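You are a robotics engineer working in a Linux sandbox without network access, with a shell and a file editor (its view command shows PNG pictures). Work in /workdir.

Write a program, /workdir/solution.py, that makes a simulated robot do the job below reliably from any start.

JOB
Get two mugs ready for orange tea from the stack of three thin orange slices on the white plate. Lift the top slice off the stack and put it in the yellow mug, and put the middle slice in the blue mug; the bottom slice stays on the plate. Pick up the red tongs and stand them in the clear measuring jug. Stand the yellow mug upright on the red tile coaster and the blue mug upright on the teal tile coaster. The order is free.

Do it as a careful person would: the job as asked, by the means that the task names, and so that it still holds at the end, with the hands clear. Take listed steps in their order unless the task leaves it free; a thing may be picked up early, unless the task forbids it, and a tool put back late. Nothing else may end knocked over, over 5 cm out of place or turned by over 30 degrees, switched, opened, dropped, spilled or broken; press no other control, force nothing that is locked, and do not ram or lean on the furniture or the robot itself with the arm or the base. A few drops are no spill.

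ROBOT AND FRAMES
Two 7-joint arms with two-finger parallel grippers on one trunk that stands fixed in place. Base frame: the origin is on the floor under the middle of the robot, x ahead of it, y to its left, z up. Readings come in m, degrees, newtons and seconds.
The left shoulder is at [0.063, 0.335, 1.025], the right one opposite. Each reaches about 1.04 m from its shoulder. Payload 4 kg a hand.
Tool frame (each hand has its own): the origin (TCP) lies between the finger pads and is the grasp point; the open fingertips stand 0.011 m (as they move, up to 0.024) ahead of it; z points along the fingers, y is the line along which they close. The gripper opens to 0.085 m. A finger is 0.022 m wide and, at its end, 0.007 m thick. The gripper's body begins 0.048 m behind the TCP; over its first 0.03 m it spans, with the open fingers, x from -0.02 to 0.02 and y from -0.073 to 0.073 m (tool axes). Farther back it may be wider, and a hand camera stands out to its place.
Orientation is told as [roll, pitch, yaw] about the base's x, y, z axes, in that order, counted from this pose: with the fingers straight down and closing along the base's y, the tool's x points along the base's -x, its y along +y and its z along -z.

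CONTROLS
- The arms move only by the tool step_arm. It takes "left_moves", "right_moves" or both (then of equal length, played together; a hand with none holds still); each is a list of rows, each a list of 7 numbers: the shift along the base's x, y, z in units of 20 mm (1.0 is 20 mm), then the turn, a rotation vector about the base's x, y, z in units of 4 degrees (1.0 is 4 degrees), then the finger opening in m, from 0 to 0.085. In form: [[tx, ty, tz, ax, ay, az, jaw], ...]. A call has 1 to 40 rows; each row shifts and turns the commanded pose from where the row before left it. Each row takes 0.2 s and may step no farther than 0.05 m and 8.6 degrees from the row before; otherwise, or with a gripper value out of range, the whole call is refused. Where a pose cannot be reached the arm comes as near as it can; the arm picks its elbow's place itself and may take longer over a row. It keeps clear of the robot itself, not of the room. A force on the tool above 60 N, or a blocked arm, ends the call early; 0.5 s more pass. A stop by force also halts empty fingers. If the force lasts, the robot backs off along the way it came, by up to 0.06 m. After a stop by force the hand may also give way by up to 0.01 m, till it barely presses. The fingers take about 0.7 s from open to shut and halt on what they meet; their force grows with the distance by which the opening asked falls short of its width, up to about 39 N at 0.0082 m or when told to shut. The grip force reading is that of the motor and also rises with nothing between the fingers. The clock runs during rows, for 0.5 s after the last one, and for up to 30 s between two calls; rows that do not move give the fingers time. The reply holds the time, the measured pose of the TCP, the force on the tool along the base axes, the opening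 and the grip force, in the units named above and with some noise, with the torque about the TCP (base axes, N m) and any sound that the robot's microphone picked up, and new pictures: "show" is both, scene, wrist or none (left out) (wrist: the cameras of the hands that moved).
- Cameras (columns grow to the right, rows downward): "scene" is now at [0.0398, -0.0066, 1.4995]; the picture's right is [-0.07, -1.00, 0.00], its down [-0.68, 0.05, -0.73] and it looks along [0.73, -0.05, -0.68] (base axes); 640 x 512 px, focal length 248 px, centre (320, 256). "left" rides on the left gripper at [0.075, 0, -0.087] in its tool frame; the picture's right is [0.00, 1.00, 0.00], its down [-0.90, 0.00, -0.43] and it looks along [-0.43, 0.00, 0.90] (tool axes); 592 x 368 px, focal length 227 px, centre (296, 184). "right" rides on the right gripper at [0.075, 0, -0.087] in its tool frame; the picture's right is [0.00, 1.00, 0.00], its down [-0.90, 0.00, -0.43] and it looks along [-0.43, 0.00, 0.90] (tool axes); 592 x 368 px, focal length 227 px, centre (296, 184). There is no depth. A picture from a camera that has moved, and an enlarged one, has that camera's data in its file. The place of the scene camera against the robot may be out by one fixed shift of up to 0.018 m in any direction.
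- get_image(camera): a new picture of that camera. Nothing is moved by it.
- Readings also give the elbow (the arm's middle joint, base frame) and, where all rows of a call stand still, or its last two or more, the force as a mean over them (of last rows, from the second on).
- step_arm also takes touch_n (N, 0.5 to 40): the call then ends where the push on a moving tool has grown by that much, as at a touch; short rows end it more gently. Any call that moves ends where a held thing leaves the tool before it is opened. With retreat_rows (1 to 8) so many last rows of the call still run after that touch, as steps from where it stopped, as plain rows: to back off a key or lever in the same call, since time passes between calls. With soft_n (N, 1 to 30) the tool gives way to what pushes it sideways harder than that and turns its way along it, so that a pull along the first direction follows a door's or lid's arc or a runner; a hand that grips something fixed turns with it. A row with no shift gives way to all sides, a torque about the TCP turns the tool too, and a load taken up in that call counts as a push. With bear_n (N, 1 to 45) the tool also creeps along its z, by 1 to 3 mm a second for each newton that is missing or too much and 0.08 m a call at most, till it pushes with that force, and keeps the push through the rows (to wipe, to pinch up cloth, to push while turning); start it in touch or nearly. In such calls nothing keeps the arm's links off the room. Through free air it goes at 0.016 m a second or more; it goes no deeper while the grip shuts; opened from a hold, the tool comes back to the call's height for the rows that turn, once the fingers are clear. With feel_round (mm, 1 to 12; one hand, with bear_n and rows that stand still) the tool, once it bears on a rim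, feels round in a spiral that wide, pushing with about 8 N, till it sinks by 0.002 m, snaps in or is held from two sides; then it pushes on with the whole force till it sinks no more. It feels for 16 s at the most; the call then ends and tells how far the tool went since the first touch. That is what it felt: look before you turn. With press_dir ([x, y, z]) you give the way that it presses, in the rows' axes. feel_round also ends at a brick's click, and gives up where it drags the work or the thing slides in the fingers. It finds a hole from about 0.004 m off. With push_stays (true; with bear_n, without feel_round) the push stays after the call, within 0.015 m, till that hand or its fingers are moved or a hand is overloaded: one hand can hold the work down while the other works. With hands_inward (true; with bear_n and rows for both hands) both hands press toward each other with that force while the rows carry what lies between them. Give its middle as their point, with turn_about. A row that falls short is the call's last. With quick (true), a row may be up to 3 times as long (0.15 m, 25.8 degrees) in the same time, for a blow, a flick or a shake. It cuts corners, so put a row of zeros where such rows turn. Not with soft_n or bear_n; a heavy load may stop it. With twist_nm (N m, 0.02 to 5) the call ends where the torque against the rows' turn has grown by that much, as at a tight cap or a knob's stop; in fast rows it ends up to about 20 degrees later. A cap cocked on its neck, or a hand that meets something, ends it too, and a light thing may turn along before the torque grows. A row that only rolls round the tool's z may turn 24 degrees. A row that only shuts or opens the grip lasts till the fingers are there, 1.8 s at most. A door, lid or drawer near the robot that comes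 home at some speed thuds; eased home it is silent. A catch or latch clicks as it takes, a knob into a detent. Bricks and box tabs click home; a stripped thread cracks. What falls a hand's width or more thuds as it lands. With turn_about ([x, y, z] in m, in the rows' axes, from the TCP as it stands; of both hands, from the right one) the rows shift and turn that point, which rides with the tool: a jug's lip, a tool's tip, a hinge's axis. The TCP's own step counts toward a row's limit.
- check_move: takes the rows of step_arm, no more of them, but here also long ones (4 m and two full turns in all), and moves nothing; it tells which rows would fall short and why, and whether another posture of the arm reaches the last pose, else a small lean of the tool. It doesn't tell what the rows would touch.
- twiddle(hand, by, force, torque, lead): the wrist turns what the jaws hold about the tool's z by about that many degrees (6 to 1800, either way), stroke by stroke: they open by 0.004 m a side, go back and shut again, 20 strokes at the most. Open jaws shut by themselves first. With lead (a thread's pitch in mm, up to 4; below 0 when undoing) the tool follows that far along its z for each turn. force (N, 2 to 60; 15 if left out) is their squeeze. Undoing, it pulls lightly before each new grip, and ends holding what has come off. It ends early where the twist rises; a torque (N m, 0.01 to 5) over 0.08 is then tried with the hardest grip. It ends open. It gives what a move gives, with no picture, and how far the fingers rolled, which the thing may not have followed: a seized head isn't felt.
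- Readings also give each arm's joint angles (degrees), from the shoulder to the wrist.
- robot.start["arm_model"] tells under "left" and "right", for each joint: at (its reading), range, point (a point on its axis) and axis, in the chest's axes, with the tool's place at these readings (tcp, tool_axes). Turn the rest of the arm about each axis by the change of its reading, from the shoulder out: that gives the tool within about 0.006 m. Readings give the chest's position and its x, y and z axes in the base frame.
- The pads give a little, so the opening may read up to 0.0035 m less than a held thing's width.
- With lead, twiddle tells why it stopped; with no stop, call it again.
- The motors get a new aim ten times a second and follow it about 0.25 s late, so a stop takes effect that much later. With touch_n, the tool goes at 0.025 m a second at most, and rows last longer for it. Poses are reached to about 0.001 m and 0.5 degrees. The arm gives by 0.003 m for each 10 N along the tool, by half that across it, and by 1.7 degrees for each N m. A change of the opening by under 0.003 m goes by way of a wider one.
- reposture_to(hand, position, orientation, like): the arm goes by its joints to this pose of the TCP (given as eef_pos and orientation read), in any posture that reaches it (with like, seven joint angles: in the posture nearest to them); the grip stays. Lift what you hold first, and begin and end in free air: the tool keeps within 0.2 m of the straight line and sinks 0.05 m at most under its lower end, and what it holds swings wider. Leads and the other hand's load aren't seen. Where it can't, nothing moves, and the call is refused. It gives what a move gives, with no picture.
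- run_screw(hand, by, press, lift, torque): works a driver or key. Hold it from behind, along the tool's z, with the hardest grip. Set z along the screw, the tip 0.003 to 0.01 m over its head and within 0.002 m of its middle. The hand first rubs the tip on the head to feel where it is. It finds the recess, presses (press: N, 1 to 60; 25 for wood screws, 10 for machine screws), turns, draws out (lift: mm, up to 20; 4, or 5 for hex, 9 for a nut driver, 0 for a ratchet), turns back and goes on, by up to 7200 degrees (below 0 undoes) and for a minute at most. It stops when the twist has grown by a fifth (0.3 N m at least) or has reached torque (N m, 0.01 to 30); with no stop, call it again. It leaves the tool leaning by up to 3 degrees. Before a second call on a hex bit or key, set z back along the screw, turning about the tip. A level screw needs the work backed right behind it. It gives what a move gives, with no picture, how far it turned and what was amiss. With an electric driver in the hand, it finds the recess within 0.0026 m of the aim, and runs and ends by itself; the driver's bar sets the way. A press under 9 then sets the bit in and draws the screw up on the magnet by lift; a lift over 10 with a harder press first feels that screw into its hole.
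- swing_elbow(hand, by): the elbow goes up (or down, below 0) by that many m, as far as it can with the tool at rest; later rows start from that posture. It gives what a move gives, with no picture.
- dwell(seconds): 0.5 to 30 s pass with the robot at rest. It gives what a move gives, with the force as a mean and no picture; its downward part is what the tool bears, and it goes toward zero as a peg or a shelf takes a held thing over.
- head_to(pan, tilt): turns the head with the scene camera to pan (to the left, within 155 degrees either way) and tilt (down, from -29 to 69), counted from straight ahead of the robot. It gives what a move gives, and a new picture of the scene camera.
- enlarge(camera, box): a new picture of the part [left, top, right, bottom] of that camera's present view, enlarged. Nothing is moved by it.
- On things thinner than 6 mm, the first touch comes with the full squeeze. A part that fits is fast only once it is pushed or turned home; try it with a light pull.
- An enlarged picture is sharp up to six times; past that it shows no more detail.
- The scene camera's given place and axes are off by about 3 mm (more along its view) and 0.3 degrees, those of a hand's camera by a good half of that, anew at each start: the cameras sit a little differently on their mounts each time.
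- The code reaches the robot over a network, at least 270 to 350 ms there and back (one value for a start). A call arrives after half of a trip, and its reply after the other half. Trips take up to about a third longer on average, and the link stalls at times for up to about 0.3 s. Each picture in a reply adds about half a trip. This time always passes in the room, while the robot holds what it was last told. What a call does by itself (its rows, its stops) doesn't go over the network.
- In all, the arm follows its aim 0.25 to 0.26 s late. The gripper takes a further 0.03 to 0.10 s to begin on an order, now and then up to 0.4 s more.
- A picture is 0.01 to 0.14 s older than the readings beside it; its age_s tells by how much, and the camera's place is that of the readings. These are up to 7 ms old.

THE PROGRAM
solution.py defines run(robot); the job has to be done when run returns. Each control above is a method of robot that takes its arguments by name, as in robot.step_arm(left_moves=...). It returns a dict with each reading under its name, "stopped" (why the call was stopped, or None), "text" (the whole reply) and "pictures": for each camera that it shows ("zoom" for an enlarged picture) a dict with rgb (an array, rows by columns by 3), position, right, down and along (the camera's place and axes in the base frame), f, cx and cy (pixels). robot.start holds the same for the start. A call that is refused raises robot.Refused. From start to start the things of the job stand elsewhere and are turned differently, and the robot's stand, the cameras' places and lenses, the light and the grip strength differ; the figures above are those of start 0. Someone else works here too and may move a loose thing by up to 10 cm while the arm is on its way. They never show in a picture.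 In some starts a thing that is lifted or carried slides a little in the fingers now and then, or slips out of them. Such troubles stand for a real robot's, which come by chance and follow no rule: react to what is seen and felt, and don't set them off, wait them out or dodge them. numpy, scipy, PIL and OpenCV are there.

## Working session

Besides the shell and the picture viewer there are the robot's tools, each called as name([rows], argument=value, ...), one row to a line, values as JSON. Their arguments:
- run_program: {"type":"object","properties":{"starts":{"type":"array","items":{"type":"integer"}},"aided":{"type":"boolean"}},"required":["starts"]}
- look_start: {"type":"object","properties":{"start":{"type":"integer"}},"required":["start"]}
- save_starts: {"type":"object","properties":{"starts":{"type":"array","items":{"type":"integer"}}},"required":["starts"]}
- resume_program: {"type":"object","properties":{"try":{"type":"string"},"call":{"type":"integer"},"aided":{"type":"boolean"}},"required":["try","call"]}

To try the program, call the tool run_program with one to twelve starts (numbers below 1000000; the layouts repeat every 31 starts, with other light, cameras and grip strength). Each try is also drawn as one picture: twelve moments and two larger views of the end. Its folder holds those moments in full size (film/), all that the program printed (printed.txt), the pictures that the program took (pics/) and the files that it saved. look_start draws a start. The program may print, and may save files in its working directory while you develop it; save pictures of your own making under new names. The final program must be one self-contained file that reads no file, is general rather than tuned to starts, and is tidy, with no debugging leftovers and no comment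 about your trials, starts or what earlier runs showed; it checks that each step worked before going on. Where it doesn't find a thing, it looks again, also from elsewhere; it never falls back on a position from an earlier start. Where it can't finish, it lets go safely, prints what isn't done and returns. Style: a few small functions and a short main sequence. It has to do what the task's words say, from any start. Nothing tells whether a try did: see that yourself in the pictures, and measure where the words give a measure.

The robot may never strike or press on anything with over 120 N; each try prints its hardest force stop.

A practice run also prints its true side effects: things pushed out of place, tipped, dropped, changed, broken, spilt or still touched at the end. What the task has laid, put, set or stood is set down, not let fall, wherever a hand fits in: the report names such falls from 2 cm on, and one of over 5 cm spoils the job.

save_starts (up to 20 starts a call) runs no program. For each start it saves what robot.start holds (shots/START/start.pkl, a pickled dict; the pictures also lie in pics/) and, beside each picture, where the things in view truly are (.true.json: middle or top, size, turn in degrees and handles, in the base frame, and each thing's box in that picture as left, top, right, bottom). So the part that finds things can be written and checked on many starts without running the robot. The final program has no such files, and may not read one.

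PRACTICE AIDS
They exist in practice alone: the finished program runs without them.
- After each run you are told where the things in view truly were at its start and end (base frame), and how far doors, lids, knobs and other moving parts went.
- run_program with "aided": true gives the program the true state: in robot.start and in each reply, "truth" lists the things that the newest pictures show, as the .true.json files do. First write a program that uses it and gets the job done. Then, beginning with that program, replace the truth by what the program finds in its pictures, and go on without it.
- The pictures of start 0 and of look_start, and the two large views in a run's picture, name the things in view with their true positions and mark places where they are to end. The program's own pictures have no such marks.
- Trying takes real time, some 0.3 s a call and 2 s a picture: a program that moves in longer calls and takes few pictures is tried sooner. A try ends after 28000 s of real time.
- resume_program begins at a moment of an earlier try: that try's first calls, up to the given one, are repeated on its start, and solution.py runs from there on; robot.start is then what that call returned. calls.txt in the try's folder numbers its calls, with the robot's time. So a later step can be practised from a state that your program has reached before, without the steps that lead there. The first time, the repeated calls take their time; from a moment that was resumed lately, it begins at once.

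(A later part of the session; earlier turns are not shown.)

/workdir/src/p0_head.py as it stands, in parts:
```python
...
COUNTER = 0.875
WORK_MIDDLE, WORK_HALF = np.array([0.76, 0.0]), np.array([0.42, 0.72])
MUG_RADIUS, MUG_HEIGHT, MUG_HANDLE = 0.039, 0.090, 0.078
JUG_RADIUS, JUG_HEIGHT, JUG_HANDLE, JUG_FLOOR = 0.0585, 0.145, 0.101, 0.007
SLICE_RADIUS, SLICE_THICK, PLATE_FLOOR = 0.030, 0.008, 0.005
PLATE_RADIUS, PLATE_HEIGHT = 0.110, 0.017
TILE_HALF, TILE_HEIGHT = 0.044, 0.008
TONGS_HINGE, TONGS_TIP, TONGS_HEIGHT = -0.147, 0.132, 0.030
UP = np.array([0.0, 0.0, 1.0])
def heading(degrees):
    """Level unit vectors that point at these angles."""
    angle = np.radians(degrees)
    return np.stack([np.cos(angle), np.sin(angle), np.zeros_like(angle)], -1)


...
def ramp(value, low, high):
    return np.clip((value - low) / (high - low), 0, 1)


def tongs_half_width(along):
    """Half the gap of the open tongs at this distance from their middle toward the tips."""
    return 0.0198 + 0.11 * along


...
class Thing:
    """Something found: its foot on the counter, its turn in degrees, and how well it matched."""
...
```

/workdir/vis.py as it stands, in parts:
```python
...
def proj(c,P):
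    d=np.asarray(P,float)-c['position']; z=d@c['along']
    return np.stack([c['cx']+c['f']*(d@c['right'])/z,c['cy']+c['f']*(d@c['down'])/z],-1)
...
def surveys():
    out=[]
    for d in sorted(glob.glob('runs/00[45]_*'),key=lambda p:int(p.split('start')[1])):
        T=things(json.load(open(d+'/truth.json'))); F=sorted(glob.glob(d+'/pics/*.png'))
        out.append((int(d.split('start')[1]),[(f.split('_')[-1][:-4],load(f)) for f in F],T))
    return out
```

View /workdir/v/a.png

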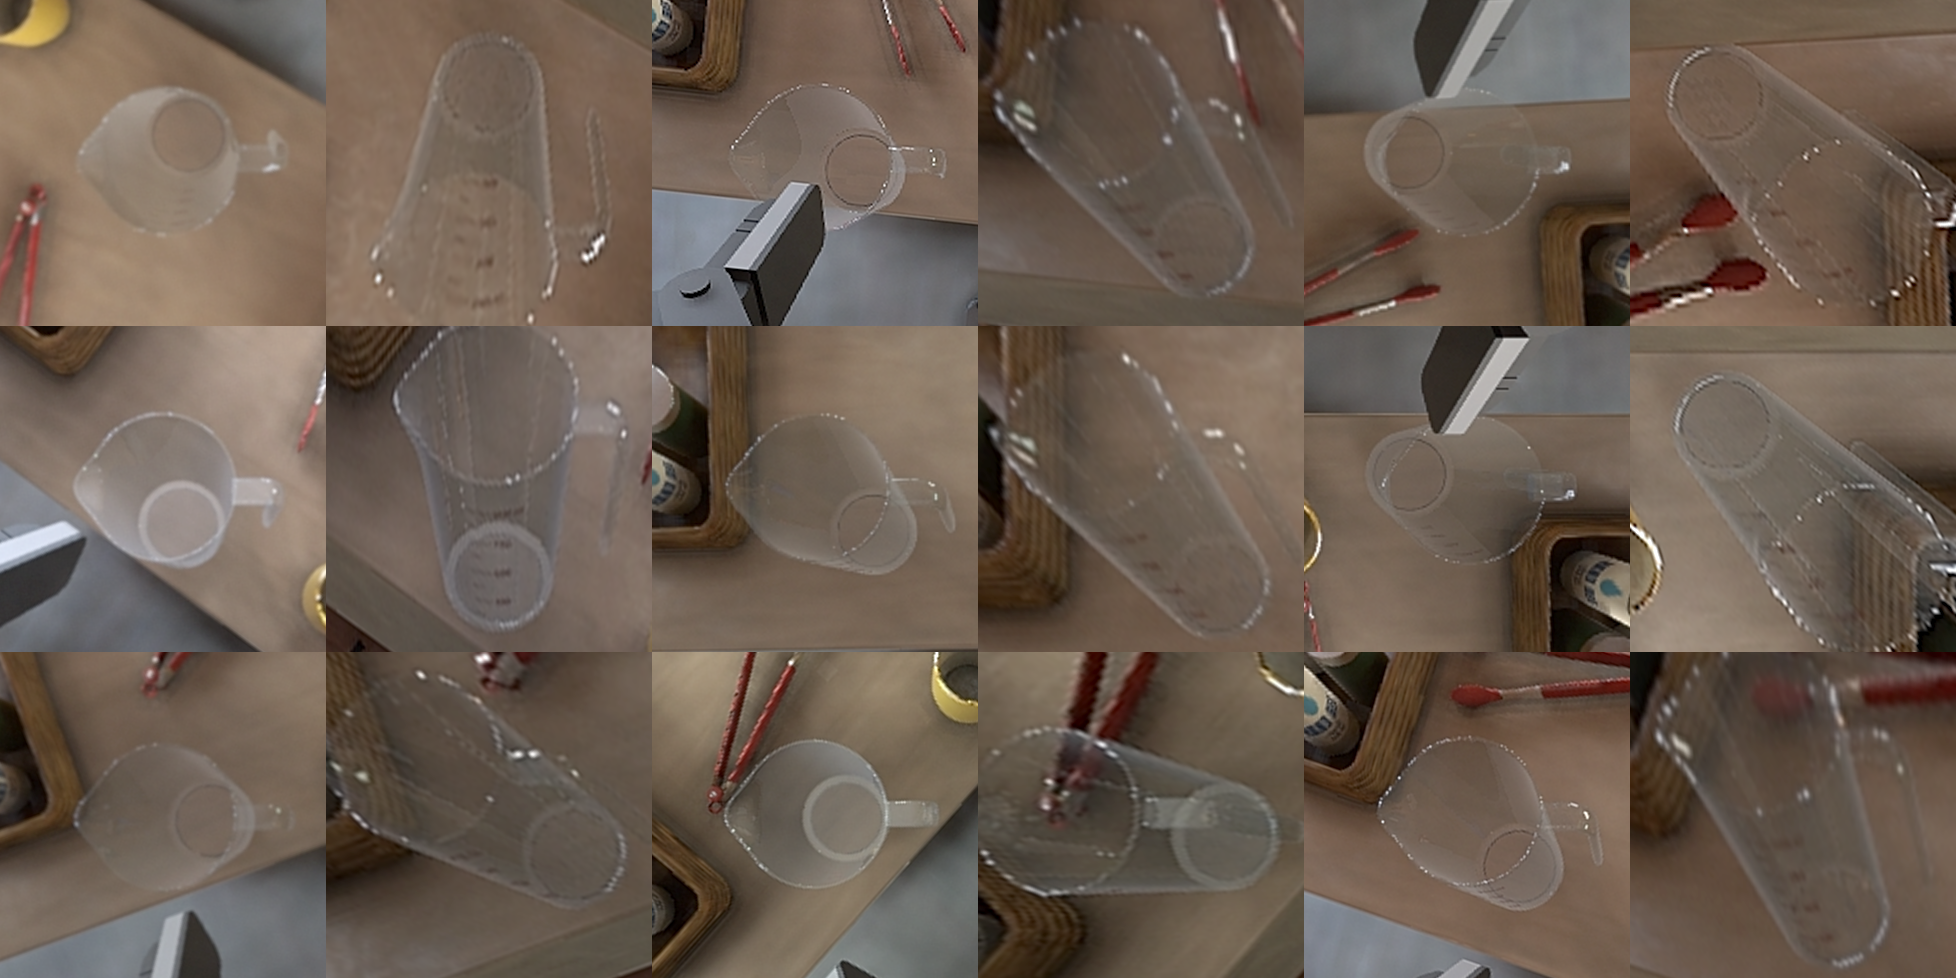

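```bash
cd /workdir; python3 - <<'E'
s=open('src/p0_head.py').read()
s=s.replace("TONGS_HINGE,","TRAY_HALF, TRAY_HEIGHT, BOTTLE_HEIGHT = (0.20, 0.12), 0.054, 0.195\nTONGS_HINGE,")
open('src/p0_head.py','w').write(s)
E
cat > src/p1_vision.py <<'E'

# ---------------------------------------------------------------- pictures

class View:
    """A picture with its camera and its colour maps."""

    def __init__(self, picture, shift=0.0, cast=None):
        self.eye, self.focal = np.array(picture["position"]) + shift, picture["f"]
        lens = np.array([[self.focal, 0, picture["cx"] - 0.5], [0, self.focal, picture["cy"] - 0.5], [0, 0, 1]])
        self.matrix = lens @ np.array([picture[axis] for axis in ("right", "down", "along")])
        self.log = np.log(cv2.GaussianBlur(picture["rgb"].astype(np.float32), (0, 0), 0.6) + 8)
        self.light = self.log.mean(2)
        self.whole = np.ones_like(self.light)
        chroma = self.log[..., :2] - self.log[..., 1:]
        self.cast = self.counter_value(chroma) if cast is None else cast
        a, b = np.moveaxis(chroma - self.cast, 2, 0)
        warm, orange = ramp(b - a, 0.12, 0.3) * ramp(b, 0.1, 0.25), ramp(a - 0.16 * b, 0.03, 0.11)
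        self.colour = {"red": ramp(a - b, 0.12, 0.35), "teal": ramp(b - a, 0.12, 0.3) * ramp(-a, 0.2, 0.35),
                       "blue": ramp(-a - b, 0.4, 0.65) * ramp(a - b, -0.2, -0.1),
                       "yellow": warm * (1 - orange), "orange": warm * orange, "warm": warm}

    def counter_value(self, image):
        """The image's usual value on the bare counter; colours are taken against the counter's hue."""
        patch = (0, WORK_MIDDLE, WORK_HALF - (0.1, 0.3), 0.01)
        brown = self.overhead(self.log[..., 0] - self.log[..., 2], *patch) > 0.15
        return np.median(self.overhead(image, *patch)[brown], 0)

    def pixels(self, points):
        ray = (points - self.eye) @ self.matrix.T
        return ray[..., :2] / np.maximum(ray[..., 2:], 1e-3)

    def sample(self, image, points):
        """The image's values where these points of the room appear, 0 outside of it."""
        u, v = np.moveaxis(self.pixels(points), -1, 0)
        return map_coordinates(image, [v, u], order=1)

    def overhead(self, image, height, middle, half, step, border=cv2.BORDER_CONSTANT):
        """The image laid onto a level plane: rows run along x, columns along y."""
        corner = np.append(middle[:2] - half, COUNTER + height)
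        warp = self.matrix @ np.column_stack([(0, step, 0), (step, 0, 0), corner - self.eye])
        rows, columns = np.rint(2 * np.broadcast_to(half, 2) / step).astype(int) + 1
        return cv2.warpPerspective(image, warp, (columns, rows), borderMode=border,
                                   flags=cv2.INTER_LINEAR | cv2.WARP_INVERSE_MAP)

    def beside_mugs(self, feet):
        """1 where the picture is not covered by a mug that stands on one of these points."""
        free = self.whole.copy()
        for foot in feet:
            rings = [foot + heading(np.arange(0, 360, 15)) * radius + height * UP
                     for radius, height in ((0.042, MUG_HEIGHT), (0.042, 0.025), (0.032, 0.0))]
            outline = self.pixels(np.vstack(rings)).clip(-2000, 2000)
            cv2.fillConvexPoly(free, cv2.convexHull(np.rint(outline).astype(np.int32)), 0.0)
        return free


@dataclass
class Search:
    """A grid of places on the counter; its methods rate all of them at once."""
    middle: np.ndarray
    half: np.ndarray
    step: float

    def __post_init__(self):
        self.pad = int(0.075 / self.step)

    def flat(self, view, image, height, border=cv2.BORDER_CONSTANT):
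        return view.overhead(image, height, self.middle, self.half + self.pad * self.step, self.step, border)

    def cells(self, reach):
        n = int(reach / self.step) + 1
        return np.mgrid[-n:n + 1, -n:n + 1] * self.step

    def within(self, distance, limit):
        return ramp(limit - distance, -self.step, self.step)

    def band(self, inner, outer):
        """A ring-shaped weight that sums to 1."""
        radius = np.hypot(*self.cells(outer))
        weight = self.within(radius, outer) - self.within(radius, inner)
        return weight / weight.sum()

    def correlate(self, image, kernel):
        full = cv2.filter2D(image, cv2.CV_32F, kernel, borderType=cv2.BORDER_CONSTANT)
        return full[self.pad:-self.pad, self.pad:-self.pad]

    def share(self, view, colour, height, inner, outer):
        """How much of a ring at this height has the colour."""
        return self.correlate(self.flat(view, view.colour[colour], height), self.band(inner, outer))

    def edges(self, view, height, faint):
        """Cosine and sine of twice the angle across the edges in a level plane; small where they are faint."""
        pixel = np.linalg.norm(view.eye - np.append(self.middle[:2], COUNTER + height)) / view.focal
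        blur = 0.4 * self.step / pixel
        flat = self.flat(view, cv2.GaussianBlur(view.log, (0, 0), blur), height, cv2.BORDER_REPLICATE)
        gx, gy = (cv2.Sobel(flat, -1, *order, scale=max(pixel / self.step, 1) / 8) for order in ((0, 1), (1, 0)))
        xx, yy, xy = (cv2.transform(square, np.ones((1, 3))) for square in (gx * gx, gy * gy, gx * gy))
        scale = self.flat(view, view.whole, height) / (xx + yy + faint ** 2)
        return (xx - yy) * scale, 2 * xy * scale

    def circle(self, view, height, inner, outer, faint):
        """How much of a ring at this height lies on edges that run along it."""
        cosine, sine = self.edges(view, height, faint)
        weight, (x, y) = self.band(inner, outer), self.cells(outer)
        twice = 2 * np.arctan2(y, x)
        return (self.correlate(cosine, weight * np.cos(twice)) + self.correlate(sine, weight * np.sin(twice))).clip(0)

    def off(self, places, distance):
        """True at the places that are at least this far from all the given ones."""
        x, y = (m + np.arange(np.rint(2 * h / self.step) + 1) * self.step - h
                for m, h in zip(self.middle, np.broadcast_to(self.half, 2)))
        free = np.ones((len(x), len(y)), bool)
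        for place in places:
            free &= np.hypot(x[:, None] - place[0], y - place[1]) >= distance
        return free

    def best(self, rating, turn=0.0):
        cell = np.unravel_index(np.argmax(rating), rating.shape)
        place = self.middle[:2] - self.half + np.array(cell) * self.step
        return Thing(np.append(place, COUNTER), turn, float(rating[cell]))

    def best_turned(self, image, kernel, turns):
        """The best place and turn for a kernel that is given as a function of the turn."""
        return max((self.best(self.correlate(image, kernel(turn)), turn) for turn in turns), key=lambda t: t.match)

    def turned(self, reach, turn):
        """The cells of a kernel in the axes of a turned thing."""
        (x, y), (c, s, _) = self.cells(reach), heading(turn)
        return c * x + s * y, c * y - s * x


def search_area(near, within, step):
    return Search(WORK_MIDDLE, WORK_HALF, step) if near is None else Search(near, within, step)


def locate(rate, near, within):
    """The best place for a rating, anywhere or near a point: first coarsely, then finely."""
    coarse = search_area(near, within, 0.0025 if near is None else 0.002)
    fine = Search(coarse.best(rate(coarse)).at, 0.004, 0.0005)
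    return fine.best(rate(fine))


def camera_shift(views, tools):
    """How far a hand camera sits from its given place (tool axes), told by the lit sides of the open pads."""
    y0, y1, z0, z1 = 0.0435, 0.0495, -0.0259, 0.0086
    edges = [(y, z, dy, 0) for y, dy in ((y0, 1), (y1, -1)) for z in np.linspace(z0, z1, 12)[1:-1]]
    edges += [(y, z, 0, dz) for z, dz in ((z0, 1), (z1, -1)) for y in np.linspace(y0, y1, 7)[1:-1]]
    points = np.array([(0.011, side * y, z) for y, z, _, _ in edges for side in (1, -1)])
    inward = np.array([(0, side * dy, dz) for _, _, dy, dz in edges for side in (1, -1)]) * 0.0008
    shift = np.zeros(3)
    for step, count in ((0.001, 7), (0.00025, 5)):
        shifts = shift + step * np.array(list(product(range(-count, count + 1), repeat=3)))
        contrast = 0
        for view, tool in zip(views, tools):
            inside, outside = (view.sample(view.light, (points + s - shifts[:, None]) @ tool[:3, :3].T + tool[:3, 3])
                               for s in (inward, -inward))
            contrast += np.tanh(2 * (inside - outside)).mean(1)
        shift = shifts[np.argmax(contrast)]
    return shift


# ---------------------------------------------------------------- finding the things

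def find_mug(views, colour, near=None, within=0.14, foot=0.0):
    """An upright mug: a round rim above a wall of its colour. Its turn is the handle's direction."""
    def rate(search):
        def in_view(view):
            rim = search.circle(view, foot + MUG_HEIGHT, 0.0362, 0.0402, 0.12)
            wall = np.max([search.share(view, colour, foot + h, 0.036, 0.040) for h in (0.05, 0.089)], 0)
            inside = search.share(view, colour, foot + MUG_HEIGHT, 0.026, 0.033)
            return rim * ramp(wall - 0.7 * inside, 0.02, 0.25)
        return np.max([in_view(view) for view in views], 0)

    mug = locate(rate, near, within)
    mug.at = mug.at + foot * UP
    turns = np.arange(-180, 180, 4.0)
    handle = np.array([(0.050, 0.078), (0.060, 0.078), (0.069, 0.073), (0.073, 0.064),
                       (0.073, 0.052), (0.070, 0.040), (0.062, 0.032), (0.052, 0.028)])
    points = mug.at + heading(turns)[:, None] * handle[:, :1] + handle[:, 1:] * UP
    votes = sum(view.sample((view.colour[colour] - 0.4) * view.beside_mugs([mug.at]), points).sum(1) for view in views)
    mug.turn = turns[np.argmax(votes + np.roll(votes, 1) + np.roll(votes, -1))]
    return mug


def find_coaster(views, colour, mug_feet, near=None, within=0.14):
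    """A square of this colour round a white ring. What the mugs hide counts neither for nor against it."""
    frees = [view.beside_mugs(mug_feet) for view in views]

    def fit(search, turns):
        seen = np.max([search.flat(view, free, TILE_HEIGHT) for view, free in zip(views, frees)], 0)
        tinted = np.max([search.flat(view, view.colour[colour] * free, TILE_HEIGHT)
                         for view, free in zip(views, frees)], 0)

        def tile(turn):
            x, y = search.turned(1.42 * TILE_HALF, turn)
            weight = search.within(np.maximum(abs(x), abs(y)), TILE_HALF) - search.within(np.hypot(x, y), 0.027)
            return weight / weight.sum()
        return search.best_turned(2 * tinted - seen, tile, turns)

    rough = fit(search_area(near, within, 0.003), np.arange(0, 90, 7.5))
    return fit(Search(rough.at, 0.006, 0.001), rough.turn + np.arange(-6, 7, 2))


def find_jug(views, taken, near=None, within=0.14):
    """The clear jug: its faint rim above the ring of its base. Its turn is the handle's direction."""
    def rate(search):
        both = sum(search.circle(view, JUG_HEIGHT, JUG_RADIUS - 0.002, JUG_RADIUS + 0.002, 0.04)
                   * search.circle(view, 0.004, 0.039, 0.049, 0.04) for view in views)
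        return np.sqrt(both) * search.off(taken, 0.08)

    jug = locate(rate, near, within)
    search = Search(jug.at, 0.03, 0.001)
    cosine, sine = np.sum([search.edges(view, JUG_HEIGHT - 0.002, 0.04) for view in views], 0)
    handle_and_spout = [((0.063, 0.010), (0.088, 0.010)), ((-0.046, 0.034), (-0.068, 0.006))]
    turns, votes = np.arange(-180, 180, 3.0), 0
    for (start, end), side in product(handle_and_spout, (1, -1)):
        x, y = (np.linspace(start, end, 15) * (1, side)).T[..., None, None]
        cell = (x * heading(turns) + y * heading(turns + 90))[..., :2].T / search.step + (len(sine) - 1) / 2
        across = 2 * (np.radians(turns[:, None] + 90) + np.arctan2(y[-1] - y[0], x[-1] - x[0]))
        votes += (map_coordinates(cosine, cell, order=1) * np.cos(across)
                  + map_coordinates(sine, cell, order=1) * np.sin(across)).mean(1)
    jug.turn = turns[np.argmax(votes + np.roll(votes, 1) + np.roll(votes, -1))]
    return jug


def find_tongs(views, near=None, within=0.2):
    """The tongs lying open: two thin red arms that meet. Their turn points from the hinge to the tips."""
    along = np.r_[np.arange(-0.112, 0.033, 0.004), np.arange(0.038, 0.078, 0.008), np.arange(0.08, 0.13, 0.004)]
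    red = np.where((along < 0.034) | (along > 0.079), 1.0, -0.5)
    marks = [(s, side * (tongs_half_width(s) + out), weight * share) for s, weight in zip(along, red)
             for side in (1, -1) for out, share in ((0, 1), (0.017, -0.8 * (weight > 0)))]
    marks += [(s, 0, 2.0) for s in (-0.14, -0.133, -0.126)] + [(s, 0, -1.5) for s in np.arange(0.03, 0.13, 0.008)]
    marks = np.array(marks)
    weights, height = marks[:, 2] / marks[:, 2].clip(0).sum(), TONGS_HEIGHT / 2
    search = search_area(near, within, 0.004)
    soft = [cv2.GaussianBlur(view.colour["red"], (0, 0), 1.0) for view in views]

    def outline(turn):
        return marks[:, :1] * heading(turn) + marks[:, 1:2] * heading(turn + 90)

    def kernel(turn):
        cells = np.zeros((81, 81), np.float32)
        np.add.at(cells, tuple((40 + np.rint(outline(turn)[:, :2] / search.step).astype(int)).T), weights)
        return cells

    def misfit(change):
        points = rough.at + (change[0], change[1], height) + outline(rough.turn + 500 * change[2])
        return -np.max([view.sample(image, points) for view, image in zip(views, soft)], 0) @ weights

    redness = np.max([search.flat(view, image, height) for view, image in zip(views, soft)], 0)
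    rough = search.best_turned(cv2.GaussianBlur(redness, (0, 0), 0.7), kernel, np.arange(-180, 180, 3.0))
    fit = minimize(misfit, np.zeros(3), method="Nelder-Mead",
                   options={"initial_simplex": 0.003 * np.eye(4, 3), "xatol": 1e-4, "fatol": 1e-3})
    return Thing(rough.at + (fit.x[0], fit.x[1], 0), rough.turn + 500 * fit.x[2], -fit.fun)


def find_slice(views, tops, taken=(), near=None, within=0.14):
    """An orange disc away from the taken places. Its place is the middle of its face, at the best of these heights."""
    def at_height(top, middle, half):
        def rate(search):
            def in_view(view):
                face = search.share(view, "orange", top, -1, 0.027) - search.share(view, "warm", top, 0.034, 0.04) / 2
                edge = search.circle(view, top, SLICE_RADIUS - 0.0012, SLICE_RADIUS + 0.0008, 0.15)
                return ramp(face, 0.1, 0.7) * edge
            return np.max([in_view(view) for view in views], 0) * search.off(taken, 0.045)
        disc = locate(rate, middle, half)
        return Thing(disc.at + top * UP, 0.0, disc.match)

    rough = at_height(np.mean(tops), near, within)
    return max((at_height(top, rough.at, 0.016) for top in tops), key=lambda disc: disc.match)


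def find_plate(views, near):
    search = Search(near, 0.16, 0.002)
    return search.best(np.max([search.circle(view, PLATE_HEIGHT, PLATE_RADIUS - 0.003, PLATE_RADIUS + 0.001, 0.2)
                               for view in views], 0))


def find_tray(views):
    """The tray of bottles: a dark oblong on the light counter."""
    search = Search(WORK_MIDDLE + (0, 0.15), WORK_HALF, 0.005)
    darkness = 0
    for view in views:
        dark = ramp(view.counter_value(view.light) - view.light, 0.2, 0.6)
        brown = ramp(view.log[..., 0] - view.log[..., 2] - view.cast.sum(), -0.15, 0)
        darkness = darkness + search.flat(view, (2 * dark - 1) * brown, TRAY_HEIGHT / 2)

    def frame(turn):
        x, y = search.turned(0.27, turn)
        out = np.maximum(abs(x) - TRAY_HALF[0], abs(y) - TRAY_HALF[1])
        weight = 2 * search.within(out, 0) - search.within(out, -0.03) - search.within(out, 0.03)
        return weight / abs(weight).sum()
    return search.best_turned(darkness.clip(-1, 1), frame, np.arange(-15, 16, 5.0))
E
cat > tv.py <<'E'
import sys,time
from vis import *
src=open('src/p0_head.py').read()+open('src/p1_vision.py').read()
import types; S=types.ModuleType('S'); sys.modules['S']=S; exec(src,S.__dict__)
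AL=np.array([-.4312,0,.9023]); DN=np.array([-.9023,0,-.4312]); CM=np.array([[0,1.,0],DN,AL])
def tool(p):
    R=np.array([p['right'],p['down'],p['along']]).T@CM; M=np.eye(4); M[:3,:3]=R; M[:3,3]=p['position']-R@[.075,0,-.087]; return M
def views(P):
    V={}
    for h in('left','right'):
        ps=[p for c,p in P[3:] if c==h][:2]; vs=[S.View(p) for p in ps]; tt=[tool(p) for p in ps]
        sh=S.camera_shift(vs,tt)
        V[h]=([S.View(p,t[:3,:3]@sh,vs[0].cast) for p,t in zip(ps,tt)],sh,vs)
    return V
def err(f,t,sym=360,turn=True):
    if isinstance(t,list): t=min(t,key=lambda m:np.linalg.norm(m[0]-f.at[:2]))
    return '%3.0f%3.0f'%tuple(1000*(f.at[:2]-t[0]))+('%4.0f'%((f.turn-t[1]+sym/2)%sym-sym/2) if turn else '')+' %.2f'%f.match
if __name__=='__main__':
    SH=[]
    for s,P,T in surveys():
        t=time.time(); V=views(P); vs=V['left'][0]+V['right'][0]; SH+=[V['left'][1],V['right'][1]]
        if len(sys.argv)>1: vs=[S.View(P[7][1])]
        Y,B=S.find_mug(vs,'yellow'),S.find_mug(vs,'blue'); ft=[Y.at,B.at]; sl=S.find_slice(vs,[.029,.021,.013,.008],ft); pl=S.find_plate(vs,sl.at); tr=S.find_tray(vs)
        print('%2d'%s,'Y',err(Y,T['mugs'][0]),'|B',err(B,T['mugs'][1]),'|R',err(S.find_coaster(vs,'red',ft),T['coasters'],90),'|T',err(S.find_coaster(vs,'teal',ft),T['coasters'],90),'|J',err(S.find_jug(vs,ft+[sl.at,pl.at]),T['jug']),'|t',err(S.find_tongs(vs),T['tongs']),'|s',err(sl,T['slice'],turn=0),'%.0f'%(1000*(sl.at[2]-.875)),'%.2f'%S.find_slice(vs,[.01],ft+[sl.at]).match,'|p',err(pl,(T['slice'][0]+[.017,.03],0),turn=0),'|tr',err(tr,(T['gel'][0]+[.135,.03],0)),'%.1fs'%(time.time()-t),flush=True)
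    print(np.mean(SH,0)*1000,np.std(SH,0)*1000)
E
python3 tv.py > v/h.txt & python3 tv.py scene > v/s.txt; wait; cat v/h.txt v/s.txt
```

```text
 0 Y  -2 -0  -1 0.73 |B  -2  0   7 0.65 |R   1  1   0 0.96 |T   1  0  -0 0.94 |J  -2 -1   0 0.64 |t   4  5   1 0.98 |s   8 -8 0.77 8 0.06 |p   3  2 0.70 |tr   5-20   5 0.31 11.6s
 0 Y   5 -5   7 0.58 |B   5 -5  83 0.58 |R   1 -3   0 0.51 |T   2 -2   0 0.78 |J   2 -9   3 0.35 |t  -0 -3  -0 0.39 |s  20-15 0.73 8 0.04 |p   1  1 0.76 |tr -255-680   0 0.24 6.4sTraceback (most recent call last):
  File "/workdir/tv.py", line 24, in <module>
    print('%2d'%s,'Y',err(Y,T['mugs'][0]),'|B',err(B,T['mugs'][1]),'|R',err(S.find_coaster(vs,'red',ft),T['coasters'],90),'|T',err(S.find_coaster(vs,'teal',ft),T['coasters'],90),'|J',err(S.find_jug(vs,ft+[sl.at,pl.at]),T['jug']),'|t',err(S.find_tongs(vs),T['tongs']),'|s',err(sl,T['slice'],turn=0),'%.0f'%(1000*(sl.at[2]-.875)),'%.2f'%S.find_slice(vs,[.01],ft+[sl.at]).match,'|p',err(pl,(T['slice'][0]+[.017,.03],0),turn=0),'|tr',err(tr,(T['gel'][0]+[.135,.03],0)),'%.1fs'%(time.time()-t),flush=True)
                                                                                                                                                                                                                                                                                                                                                                                                                                                      ~^^^^^^^
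KeyError: 'gel'
Traceback (most recent call last):
  File "/workdir/tv.py", line 24, in <module>
    print('%2d'%s,'Y',err(Y,T['mugs'][0]),'|B',err(B,T['mugs'][1]),'|R',err(S.find_coaster(vs,'red',ft),T['coasters'],90),'|T',err(S.find_coaster(vs,'teal',ft),T['coasters'],90),'|J',err(S.find_jug(vs,ft+[sl.at,pl.at]),T['jug']),'|t',err(S.find_tongs(vs),T['tongs']),'|s',err(sl,T['slice'],turn=0),'%.0f'%(1000*(sl.at[2]-.875)),'%.2f'%S.find_slice(vs,[.01],ft+[sl.at]).match,'|p',err(pl,(T['slice'][0]+[.017,.03],0),turn=0),'|tr',err(tr,(T['gel'][0]+[.135,.03],0)),'%.1fs'%(time.time()-t),flush=True)
                                                                                                                                                                                                                                                                                                                                                                                                                                                      ~^^^^^^^
KeyError: 'gel'
```

```bash
cd /workdir && ls && cat src/p0_head.py && cat src/p1_vision.py
```

```text
base.py
explore1.py
explore2.py
explore3.py
mont.py
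pics
runs
shots
solution.py
src
start0
tools_list.py
tv.py
v
vis.py
"""Orange tea: a slice into each mug, the mugs onto their coasters, the tongs into the jug."""
from dataclasses import dataclass
from itertools import product

import cv2
import numpy as np
from scipy.ndimage import map_coordinates
from scipy.optimize import minimize
from scipy.spatial.transform import Rotation

# Sizes of the things, in m. Heights are counted from the counter top.
COUNTER = 0.875
WORK_MIDDLE, WORK_HALF = np.array([0.76, 0.0]), np.array([0.42, 0.72])
MUG_RADIUS, MUG_HEIGHT, MUG_HANDLE = 0.039, 0.090, 0.078
JUG_RADIUS, JUG_HEIGHT, JUG_HANDLE, JUG_FLOOR = 0.0585, 0.145, 0.101, 0.007
SLICE_RADIUS, SLICE_THICK, PLATE_FLOOR = 0.030, 0.008, 0.005
PLATE_RADIUS, PLATE_HEIGHT = 0.110, 0.017
TILE_HALF, TILE_HEIGHT = 0.044, 0.008
TRAY_HALF, TRAY_HEIGHT, BOTTLE_HEIGHT = (0.20, 0.12), 0.054, 0.195
TONGS_HINGE, TONGS_TIP, TONGS_HEIGHT = -0.147, 0.132, 0.030
UP = np.array([0.0, 0.0, 1.0])


def heading(degrees):
    """Level unit vectors that point at these angles."""
    angle = np.radians(degrees)
    return np.stack([np.cos(angle), np.sin(angle), np.zeros_like(angle)], -1)


def bearing(vector):
    return np.degrees(np.arctan2(vector[..., 1], vector[..., 0]))


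def apart(a, b):
    """Distance seen from above."""
    return np.hypot(a[..., 0] - b[..., 0], a[..., 1] - b[..., 1])


def ramp(value, low, high):
    return np.clip((value - low) / (high - low), 0, 1)


def tongs_half_width(along):
    """Half the gap of the open tongs at this distance from their middle toward the tips."""
    return 0.0198 + 0.11 * along


@dataclass
class Thing:
    """Something found: its foot on the counter, its turn in degrees, and how well it matched."""
    at: np.ndarray
    turn: float = 0.0
    match: float = 0.0


# ---------------------------------------------------------------- pictures

class View:
    """A picture with its camera and its colour maps."""

    def __init__(self, picture, shift=0.0, cast=None):
        self.eye, self.focal = np.array(picture["position"]) + shift, picture["f"]
        lens = np.array([[self.focal, 0, picture["cx"] - 0.5], [0, self.focal, picture["cy"] - 0.5], [0, 0, 1]])
        self.matrix = lens @ np.array([picture[axis] for axis in ("right", "down", "along")])
        self.log = np.log(cv2.GaussianBlur(picture["rgb"].astype(np.float32), (0, 0), 0.6) + 8)
        self.light = self.log.mean(2)
        self.whole = np.ones_like(self.light)
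        chroma = self.log[..., :2] - self.log[..., 1:]
        self.cast = self.counter_value(chroma) if cast is None else cast
        a, b = np.moveaxis(chroma - self.cast, 2, 0)
        warm, orange = ramp(b - a, 0.12, 0.3) * ramp(b, 0.1, 0.25), ramp(a - 0.16 * b, 0.03, 0.11)
        self.colour = {"red": ramp(a - b, 0.12, 0.35), "teal": ramp(b - a, 0.12, 0.3) * ramp(-a, 0.2, 0.35),
                       "blue": ramp(-a - b, 0.4, 0.65) * ramp(a - b, -0.2, -0.1),
                       "yellow": warm * (1 - orange), "orange": warm * orange, "warm": warm}

    def counter_value(self, image):
        """The image's usual value on the bare counter; colours are taken against the counter's hue."""
        patch = (0, WORK_MIDDLE, WORK_HALF - (0.1, 0.3), 0.01)
        brown = self.overhead(self.log[..., 0] - self.log[..., 2], *patch) > 0.15
        return np.median(self.overhead(image, *patch)[brown], 0)

    def pixels(self, points):
        ray = (points - self.eye) @ self.matrix.T
        return ray[..., :2] / np.maximum(ray[..., 2:], 1e-3)

    def sample(self, image, points):
        """The image's values where these points of the room appear, 0 outside of it."""
        u, v = np.moveaxis(self.pixels(points), -1, 0)
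        return map_coordinates(image, [v, u], order=1)

    def overhead(self, image, height, middle, half, step, border=cv2.BORDER_CONSTANT):
        """The image laid onto a level plane: rows run along x, columns along y."""
        corner = np.append(middle[:2] - half, COUNTER + height)
        warp = self.matrix @ np.column_stack([(0, step, 0), (step, 0, 0), corner - self.eye])
        rows, columns = np.rint(2 * np.broadcast_to(half, 2) / step).astype(int) + 1
        return cv2.warpPerspective(image, warp, (columns, rows), borderMode=border,
                                   flags=cv2.INTER_LINEAR | cv2.WARP_INVERSE_MAP)

    def beside_mugs(self, feet):
        """1 where the picture is not covered by a mug that stands on one of these points."""
        free = self.whole.copy()
        for foot in feet:
            rings = [foot + heading(np.arange(0, 360, 15)) * radius + height * UP
                     for radius, height in ((0.042, MUG_HEIGHT), (0.042, 0.025), (0.032, 0.0))]
            outline = self.pixels(np.vstack(rings)).clip(-2000, 2000)
            cv2.fillConvexPoly(free, cv2.convexHull(np.rint(outline).astype(np.int32)), 0.0)
        return free


@dataclass
class Search:
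    """A grid of places on the counter; its methods rate all of them at once."""
    middle: np.ndarray
    half: np.ndarray
    step: float

    def __post_init__(self):
        self.pad = int(0.075 / self.step)

    def flat(self, view, image, height, border=cv2.BORDER_CONSTANT):
        return view.overhead(image, height, self.middle, self.half + self.pad * self.step, self.step, border)

    def cells(self, reach):
        n = int(reach / self.step) + 1
        return np.mgrid[-n:n + 1, -n:n + 1] * self.step

    def within(self, distance, limit):
        return ramp(limit - distance, -self.step, self.step)

    def band(self, inner, outer):
        """A ring-shaped weight that sums to 1."""
        radius = np.hypot(*self.cells(outer))
        weight = self.within(radius, outer) - self.within(radius, inner)
        return weight / weight.sum()

    def correlate(self, image, kernel):
        full = cv2.filter2D(image, cv2.CV_32F, kernel, borderType=cv2.BORDER_CONSTANT)
        return full[self.pad:-self.pad, self.pad:-self.pad]

    def share(self, view, colour, height, inner, outer):
        """How much of a ring at this height has the colour."""
        return self.correlate(self.flat(view, view.colour[colour], height), self.band(inner, outer))

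    def edges(self, view, height, faint):
        """Cosine and sine of twice the angle across the edges in a level plane; small where they are faint."""
        pixel = np.linalg.norm(view.eye - np.append(self.middle[:2], COUNTER + height)) / view.focal
        blur = 0.4 * self.step / pixel
        flat = self.flat(view, cv2.GaussianBlur(view.log, (0, 0), blur), height, cv2.BORDER_REPLICATE)
        gx, gy = (cv2.Sobel(flat, -1, *order, scale=max(pixel / self.step, 1) / 8) for order in ((0, 1), (1, 0)))
        xx, yy, xy = (cv2.transform(square, np.ones((1, 3))) for square in (gx * gx, gy * gy, gx * gy))
        scale = self.flat(view, view.whole, height) / (xx + yy + faint ** 2)
        return (xx - yy) * scale, 2 * xy * scale

    def circle(self, view, height, inner, outer, faint):
        """How much of a ring at this height lies on edges that run along it."""
        cosine, sine = self.edges(view, height, faint)
        weight, (x, y) = self.band(inner, outer), self.cells(outer)
        twice = 2 * np.arctan2(y, x)
        return (self.correlate(cosine, weight * np.cos(twice)) + self.correlate(sine, weight * np.sin(twice))).clip(0)

    def off(self, places, distance):
        """True at the places that are at least this far from all the given ones."""
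        x, y = (m + np.arange(np.rint(2 * h / self.step) + 1) * self.step - h
                for m, h in zip(self.middle, np.broadcast_to(self.half, 2)))
        free = np.ones((len(x), len(y)), bool)
        for place in places:
            free &= np.hypot(x[:, None] - place[0], y - place[1]) >= distance
        return free

    def best(self, rating, turn=0.0):
        cell = np.unravel_index(np.argmax(rating), rating.shape)
        place = self.middle[:2] - self.half + np.array(cell) * self.step
        return Thing(np.append(place, COUNTER), turn, float(rating[cell]))

    def best_turned(self, image, kernel, turns):
        """The best place and turn for a kernel that is given as a function of the turn."""
        return max((self.best(self.correlate(image, kernel(turn)), turn) for turn in turns), key=lambda t: t.match)

    def turned(self, reach, turn):
        """The cells of a kernel in the axes of a turned thing."""
        (x, y), (c, s, _) = self.cells(reach), heading(turn)
        return c * x + s * y, c * y - s * x


def search_area(near, within, step):
    return Search(WORK_MIDDLE, WORK_HALF, step) if near is None else Search(near, within, step)


def locate(rate, near, within):
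    """The best place for a rating, anywhere or near a point: first coarsely, then finely."""
    coarse = search_area(near, within, 0.0025 if near is None else 0.002)
    fine = Search(coarse.best(rate(coarse)).at, 0.004, 0.0005)
    return fine.best(rate(fine))


def camera_shift(views, tools):
    """How far a hand camera sits from its given place (tool axes), told by the lit sides of the open pads."""
    y0, y1, z0, z1 = 0.0435, 0.0495, -0.0259, 0.0086
    edges = [(y, z, dy, 0) for y, dy in ((y0, 1), (y1, -1)) for z in np.linspace(z0, z1, 12)[1:-1]]
    edges += [(y, z, 0, dz) for z, dz in ((z0, 1), (z1, -1)) for y in np.linspace(y0, y1, 7)[1:-1]]
    points = np.array([(0.011, side * y, z) for y, z, _, _ in edges for side in (1, -1)])
    inward = np.array([(0, side * dy, dz) for _, _, dy, dz in edges for side in (1, -1)]) * 0.0008
    shift = np.zeros(3)
    for step, count in ((0.001, 7), (0.00025, 5)):
        shifts = shift + step * np.array(list(product(range(-count, count + 1), repeat=3)))
        contrast = 0
        for view, tool in zip(views, tools):
            inside, outside = (view.sample(view.light, (points + s - shifts[:, None]) @ tool[:3, :3].T + tool[:3, 3])
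                               for s in (inward, -inward))
            contrast += np.tanh(2 * (inside - outside)).mean(1)
        shift = shifts[np.argmax(contrast)]
    return shift


# ---------------------------------------------------------------- finding the things

def find_mug(views, colour, near=None, within=0.14, foot=0.0):
    """An upright mug: a round rim above a wall of its colour. Its turn is the handle's direction."""
    def rate(search):
        def in_view(view):
            rim = search.circle(view, foot + MUG_HEIGHT, 0.0362, 0.0402, 0.12)
            wall = np.max([search.share(view, colour, foot + h, 0.036, 0.040) for h in (0.05, 0.089)], 0)
            inside = search.share(view, colour, foot + MUG_HEIGHT, 0.026, 0.033)
            return rim * ramp(wall - 0.7 * inside, 0.02, 0.25)
        return np.max([in_view(view) for view in views], 0)

    mug = locate(rate, near, within)
    mug.at = mug.at + foot * UP
    turns = np.arange(-180, 180, 4.0)
    handle = np.array([(0.050, 0.078), (0.060, 0.078), (0.069, 0.073), (0.073, 0.064),
                       (0.073, 0.052), (0.070, 0.040), (0.062, 0.032), (0.052, 0.028)])
    points = mug.at + heading(turns)[:, None] * handle[:, :1] + handle[:, 1:] * UP
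    votes = sum(view.sample((view.colour[colour] - 0.4) * view.beside_mugs([mug.at]), points).sum(1) for view in views)
    mug.turn = turns[np.argmax(votes + np.roll(votes, 1) + np.roll(votes, -1))]
    return mug


def find_coaster(views, colour, mug_feet, near=None, within=0.14):
    """A square of this colour round a white ring. What the mugs hide counts neither for nor against it."""
    frees = [view.beside_mugs(mug_feet) for view in views]

    def fit(search, turns):
        seen = np.max([search.flat(view, free, TILE_HEIGHT) for view, free in zip(views, frees)], 0)
        tinted = np.max([search.flat(view, view.colour[colour] * free, TILE_HEIGHT)
                         for view, free in zip(views, frees)], 0)

        def tile(turn):
            x, y = search.turned(1.42 * TILE_HALF, turn)
            weight = search.within(np.maximum(abs(x), abs(y)), TILE_HALF) - search.within(np.hypot(x, y), 0.027)
            return weight / weight.sum()
        return search.best_turned(2 * tinted - seen, tile, turns)

    rough = fit(search_area(near, within, 0.003), np.arange(0, 90, 7.5))
    return fit(Search(rough.at, 0.006, 0.001), rough.turn + np.arange(-6, 7, 2))


def find_jug(views, taken, near=None, within=0.14):
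    """The clear jug: its faint rim above the ring of its base. Its turn is the handle's direction."""
    def rate(search):
        both = sum(search.circle(view, JUG_HEIGHT, JUG_RADIUS - 0.002, JUG_RADIUS + 0.002, 0.04)
                   * search.circle(view, 0.004, 0.039, 0.049, 0.04) for view in views)
        return np.sqrt(both) * search.off(taken, 0.08)

    jug = locate(rate, near, within)
    search = Search(jug.at, 0.03, 0.001)
    cosine, sine = np.sum([search.edges(view, JUG_HEIGHT - 0.002, 0.04) for view in views], 0)
    handle_and_spout = [((0.063, 0.010), (0.088, 0.010)), ((-0.046, 0.034), (-0.068, 0.006))]
    turns, votes = np.arange(-180, 180, 3.0), 0
    for (start, end), side in product(handle_and_spout, (1, -1)):
        x, y = (np.linspace(start, end, 15) * (1, side)).T[..., None, None]
        cell = (x * heading(turns) + y * heading(turns + 90))[..., :2].T / search.step + (len(sine) - 1) / 2
        across = 2 * (np.radians(turns[:, None] + 90) + np.arctan2(y[-1] - y[0], x[-1] - x[0]))
        votes += (map_coordinates(cosine, cell, order=1) * np.cos(across)
                  + map_coordinates(sine, cell, order=1) * np.sin(across)).mean(1)
    jug.turn = turns[np.argmax(votes + np.roll(votes, 1) + np.roll(votes, -1))]
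    return jug


def find_tongs(views, near=None, within=0.2):
    """The tongs lying open: two thin red arms that meet. Their turn points from the hinge to the tips."""
    along = np.r_[np.arange(-0.112, 0.033, 0.004), np.arange(0.038, 0.078, 0.008), np.arange(0.08, 0.13, 0.004)]
    red = np.where((along < 0.034) | (along > 0.079), 1.0, -0.5)
    marks = [(s, side * (tongs_half_width(s) + out), weight * share) for s, weight in zip(along, red)
             for side in (1, -1) for out, share in ((0, 1), (0.017, -0.8 * (weight > 0)))]
    marks += [(s, 0, 2.0) for s in (-0.14, -0.133, -0.126)] + [(s, 0, -1.5) for s in np.arange(0.03, 0.13, 0.008)]
    marks = np.array(marks)
    weights, height = marks[:, 2] / marks[:, 2].clip(0).sum(), TONGS_HEIGHT / 2
    search = search_area(near, within, 0.004)
    soft = [cv2.GaussianBlur(view.colour["red"], (0, 0), 1.0) for view in views]

    def outline(turn):
        return marks[:, :1] * heading(turn) + marks[:, 1:2] * heading(turn + 90)

    def kernel(turn):
        cells = np.zeros((81, 81), np.float32)
        np.add.at(cells, tuple((40 + np.rint(outline(turn)[:, :2] / search.step).astype(int)).T), weights)
        return cells

    def misfit(change):
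        points = rough.at + (change[0], change[1], height) + outline(rough.turn + 500 * change[2])
        return -np.max([view.sample(image, points) for view, image in zip(views, soft)], 0) @ weights

    redness = np.max([search.flat(view, image, height) for view, image in zip(views, soft)], 0)
    rough = search.best_turned(cv2.GaussianBlur(redness, (0, 0), 0.7), kernel, np.arange(-180, 180, 3.0))
    fit = minimize(misfit, np.zeros(3), method="Nelder-Mead",
                   options={"initial_simplex": 0.003 * np.eye(4, 3), "xatol": 1e-4, "fatol": 1e-3})
    return Thing(rough.at + (fit.x[0], fit.x[1], 0), rough.turn + 500 * fit.x[2], -fit.fun)


def find_slice(views, tops, taken=(), near=None, within=0.14):
    """An orange disc away from the taken places. Its place is the middle of its face, at the best of these heights."""
    def at_height(top, middle, half):
        def rate(search):
            def in_view(view):
                face = search.share(view, "orange", top, -1, 0.027) - search.share(view, "warm", top, 0.034, 0.04) / 2
                edge = search.circle(view, top, SLICE_RADIUS - 0.0012, SLICE_RADIUS + 0.0008, 0.15)
                return ramp(face, 0.1, 0.7) * edge
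            return np.max([in_view(view) for view in views], 0) * search.off(taken, 0.045)
        disc = locate(rate, middle, half)
        return Thing(disc.at + top * UP, 0.0, disc.match)

    rough = at_height(np.mean(tops), near, within)
    return max((at_height(top, rough.at, 0.016) for top in tops), key=lambda disc: disc.match)


def find_plate(views, near):
    search = Search(near, 0.16, 0.002)
    return search.best(np.max([search.circle(view, PLATE_HEIGHT, PLATE_RADIUS - 0.003, PLATE_RADIUS + 0.001, 0.2)
                               for view in views], 0))


def find_tray(views):
    """The tray of bottles: a dark oblong on the light counter."""
    search = Search(WORK_MIDDLE + (0, 0.15), WORK_HALF, 0.005)
    darkness = 0
    for view in views:
        dark = ramp(view.counter_value(view.light) - view.light, 0.2, 0.6)
        brown = ramp(view.log[..., 0] - view.log[..., 2] - view.cast.sum(), -0.15, 0)
        darkness = darkness + search.flat(view, (2 * dark - 1) * brown, TRAY_HEIGHT / 2)

    def frame(turn):
        x, y = search.turned(0.27, turn)
        out = np.maximum(abs(x) - TRAY_HALF[0], abs(y) - TRAY_HALF[1])
        weight = 2 * search.within(out, 0) - search.within(out, -0.03) - search.within(out, 0.03)
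        return weight / abs(weight).sum()
    return search.best_turned(darkness.clip(-1, 1), frame, np.arange(-15, 16, 5.0))
```

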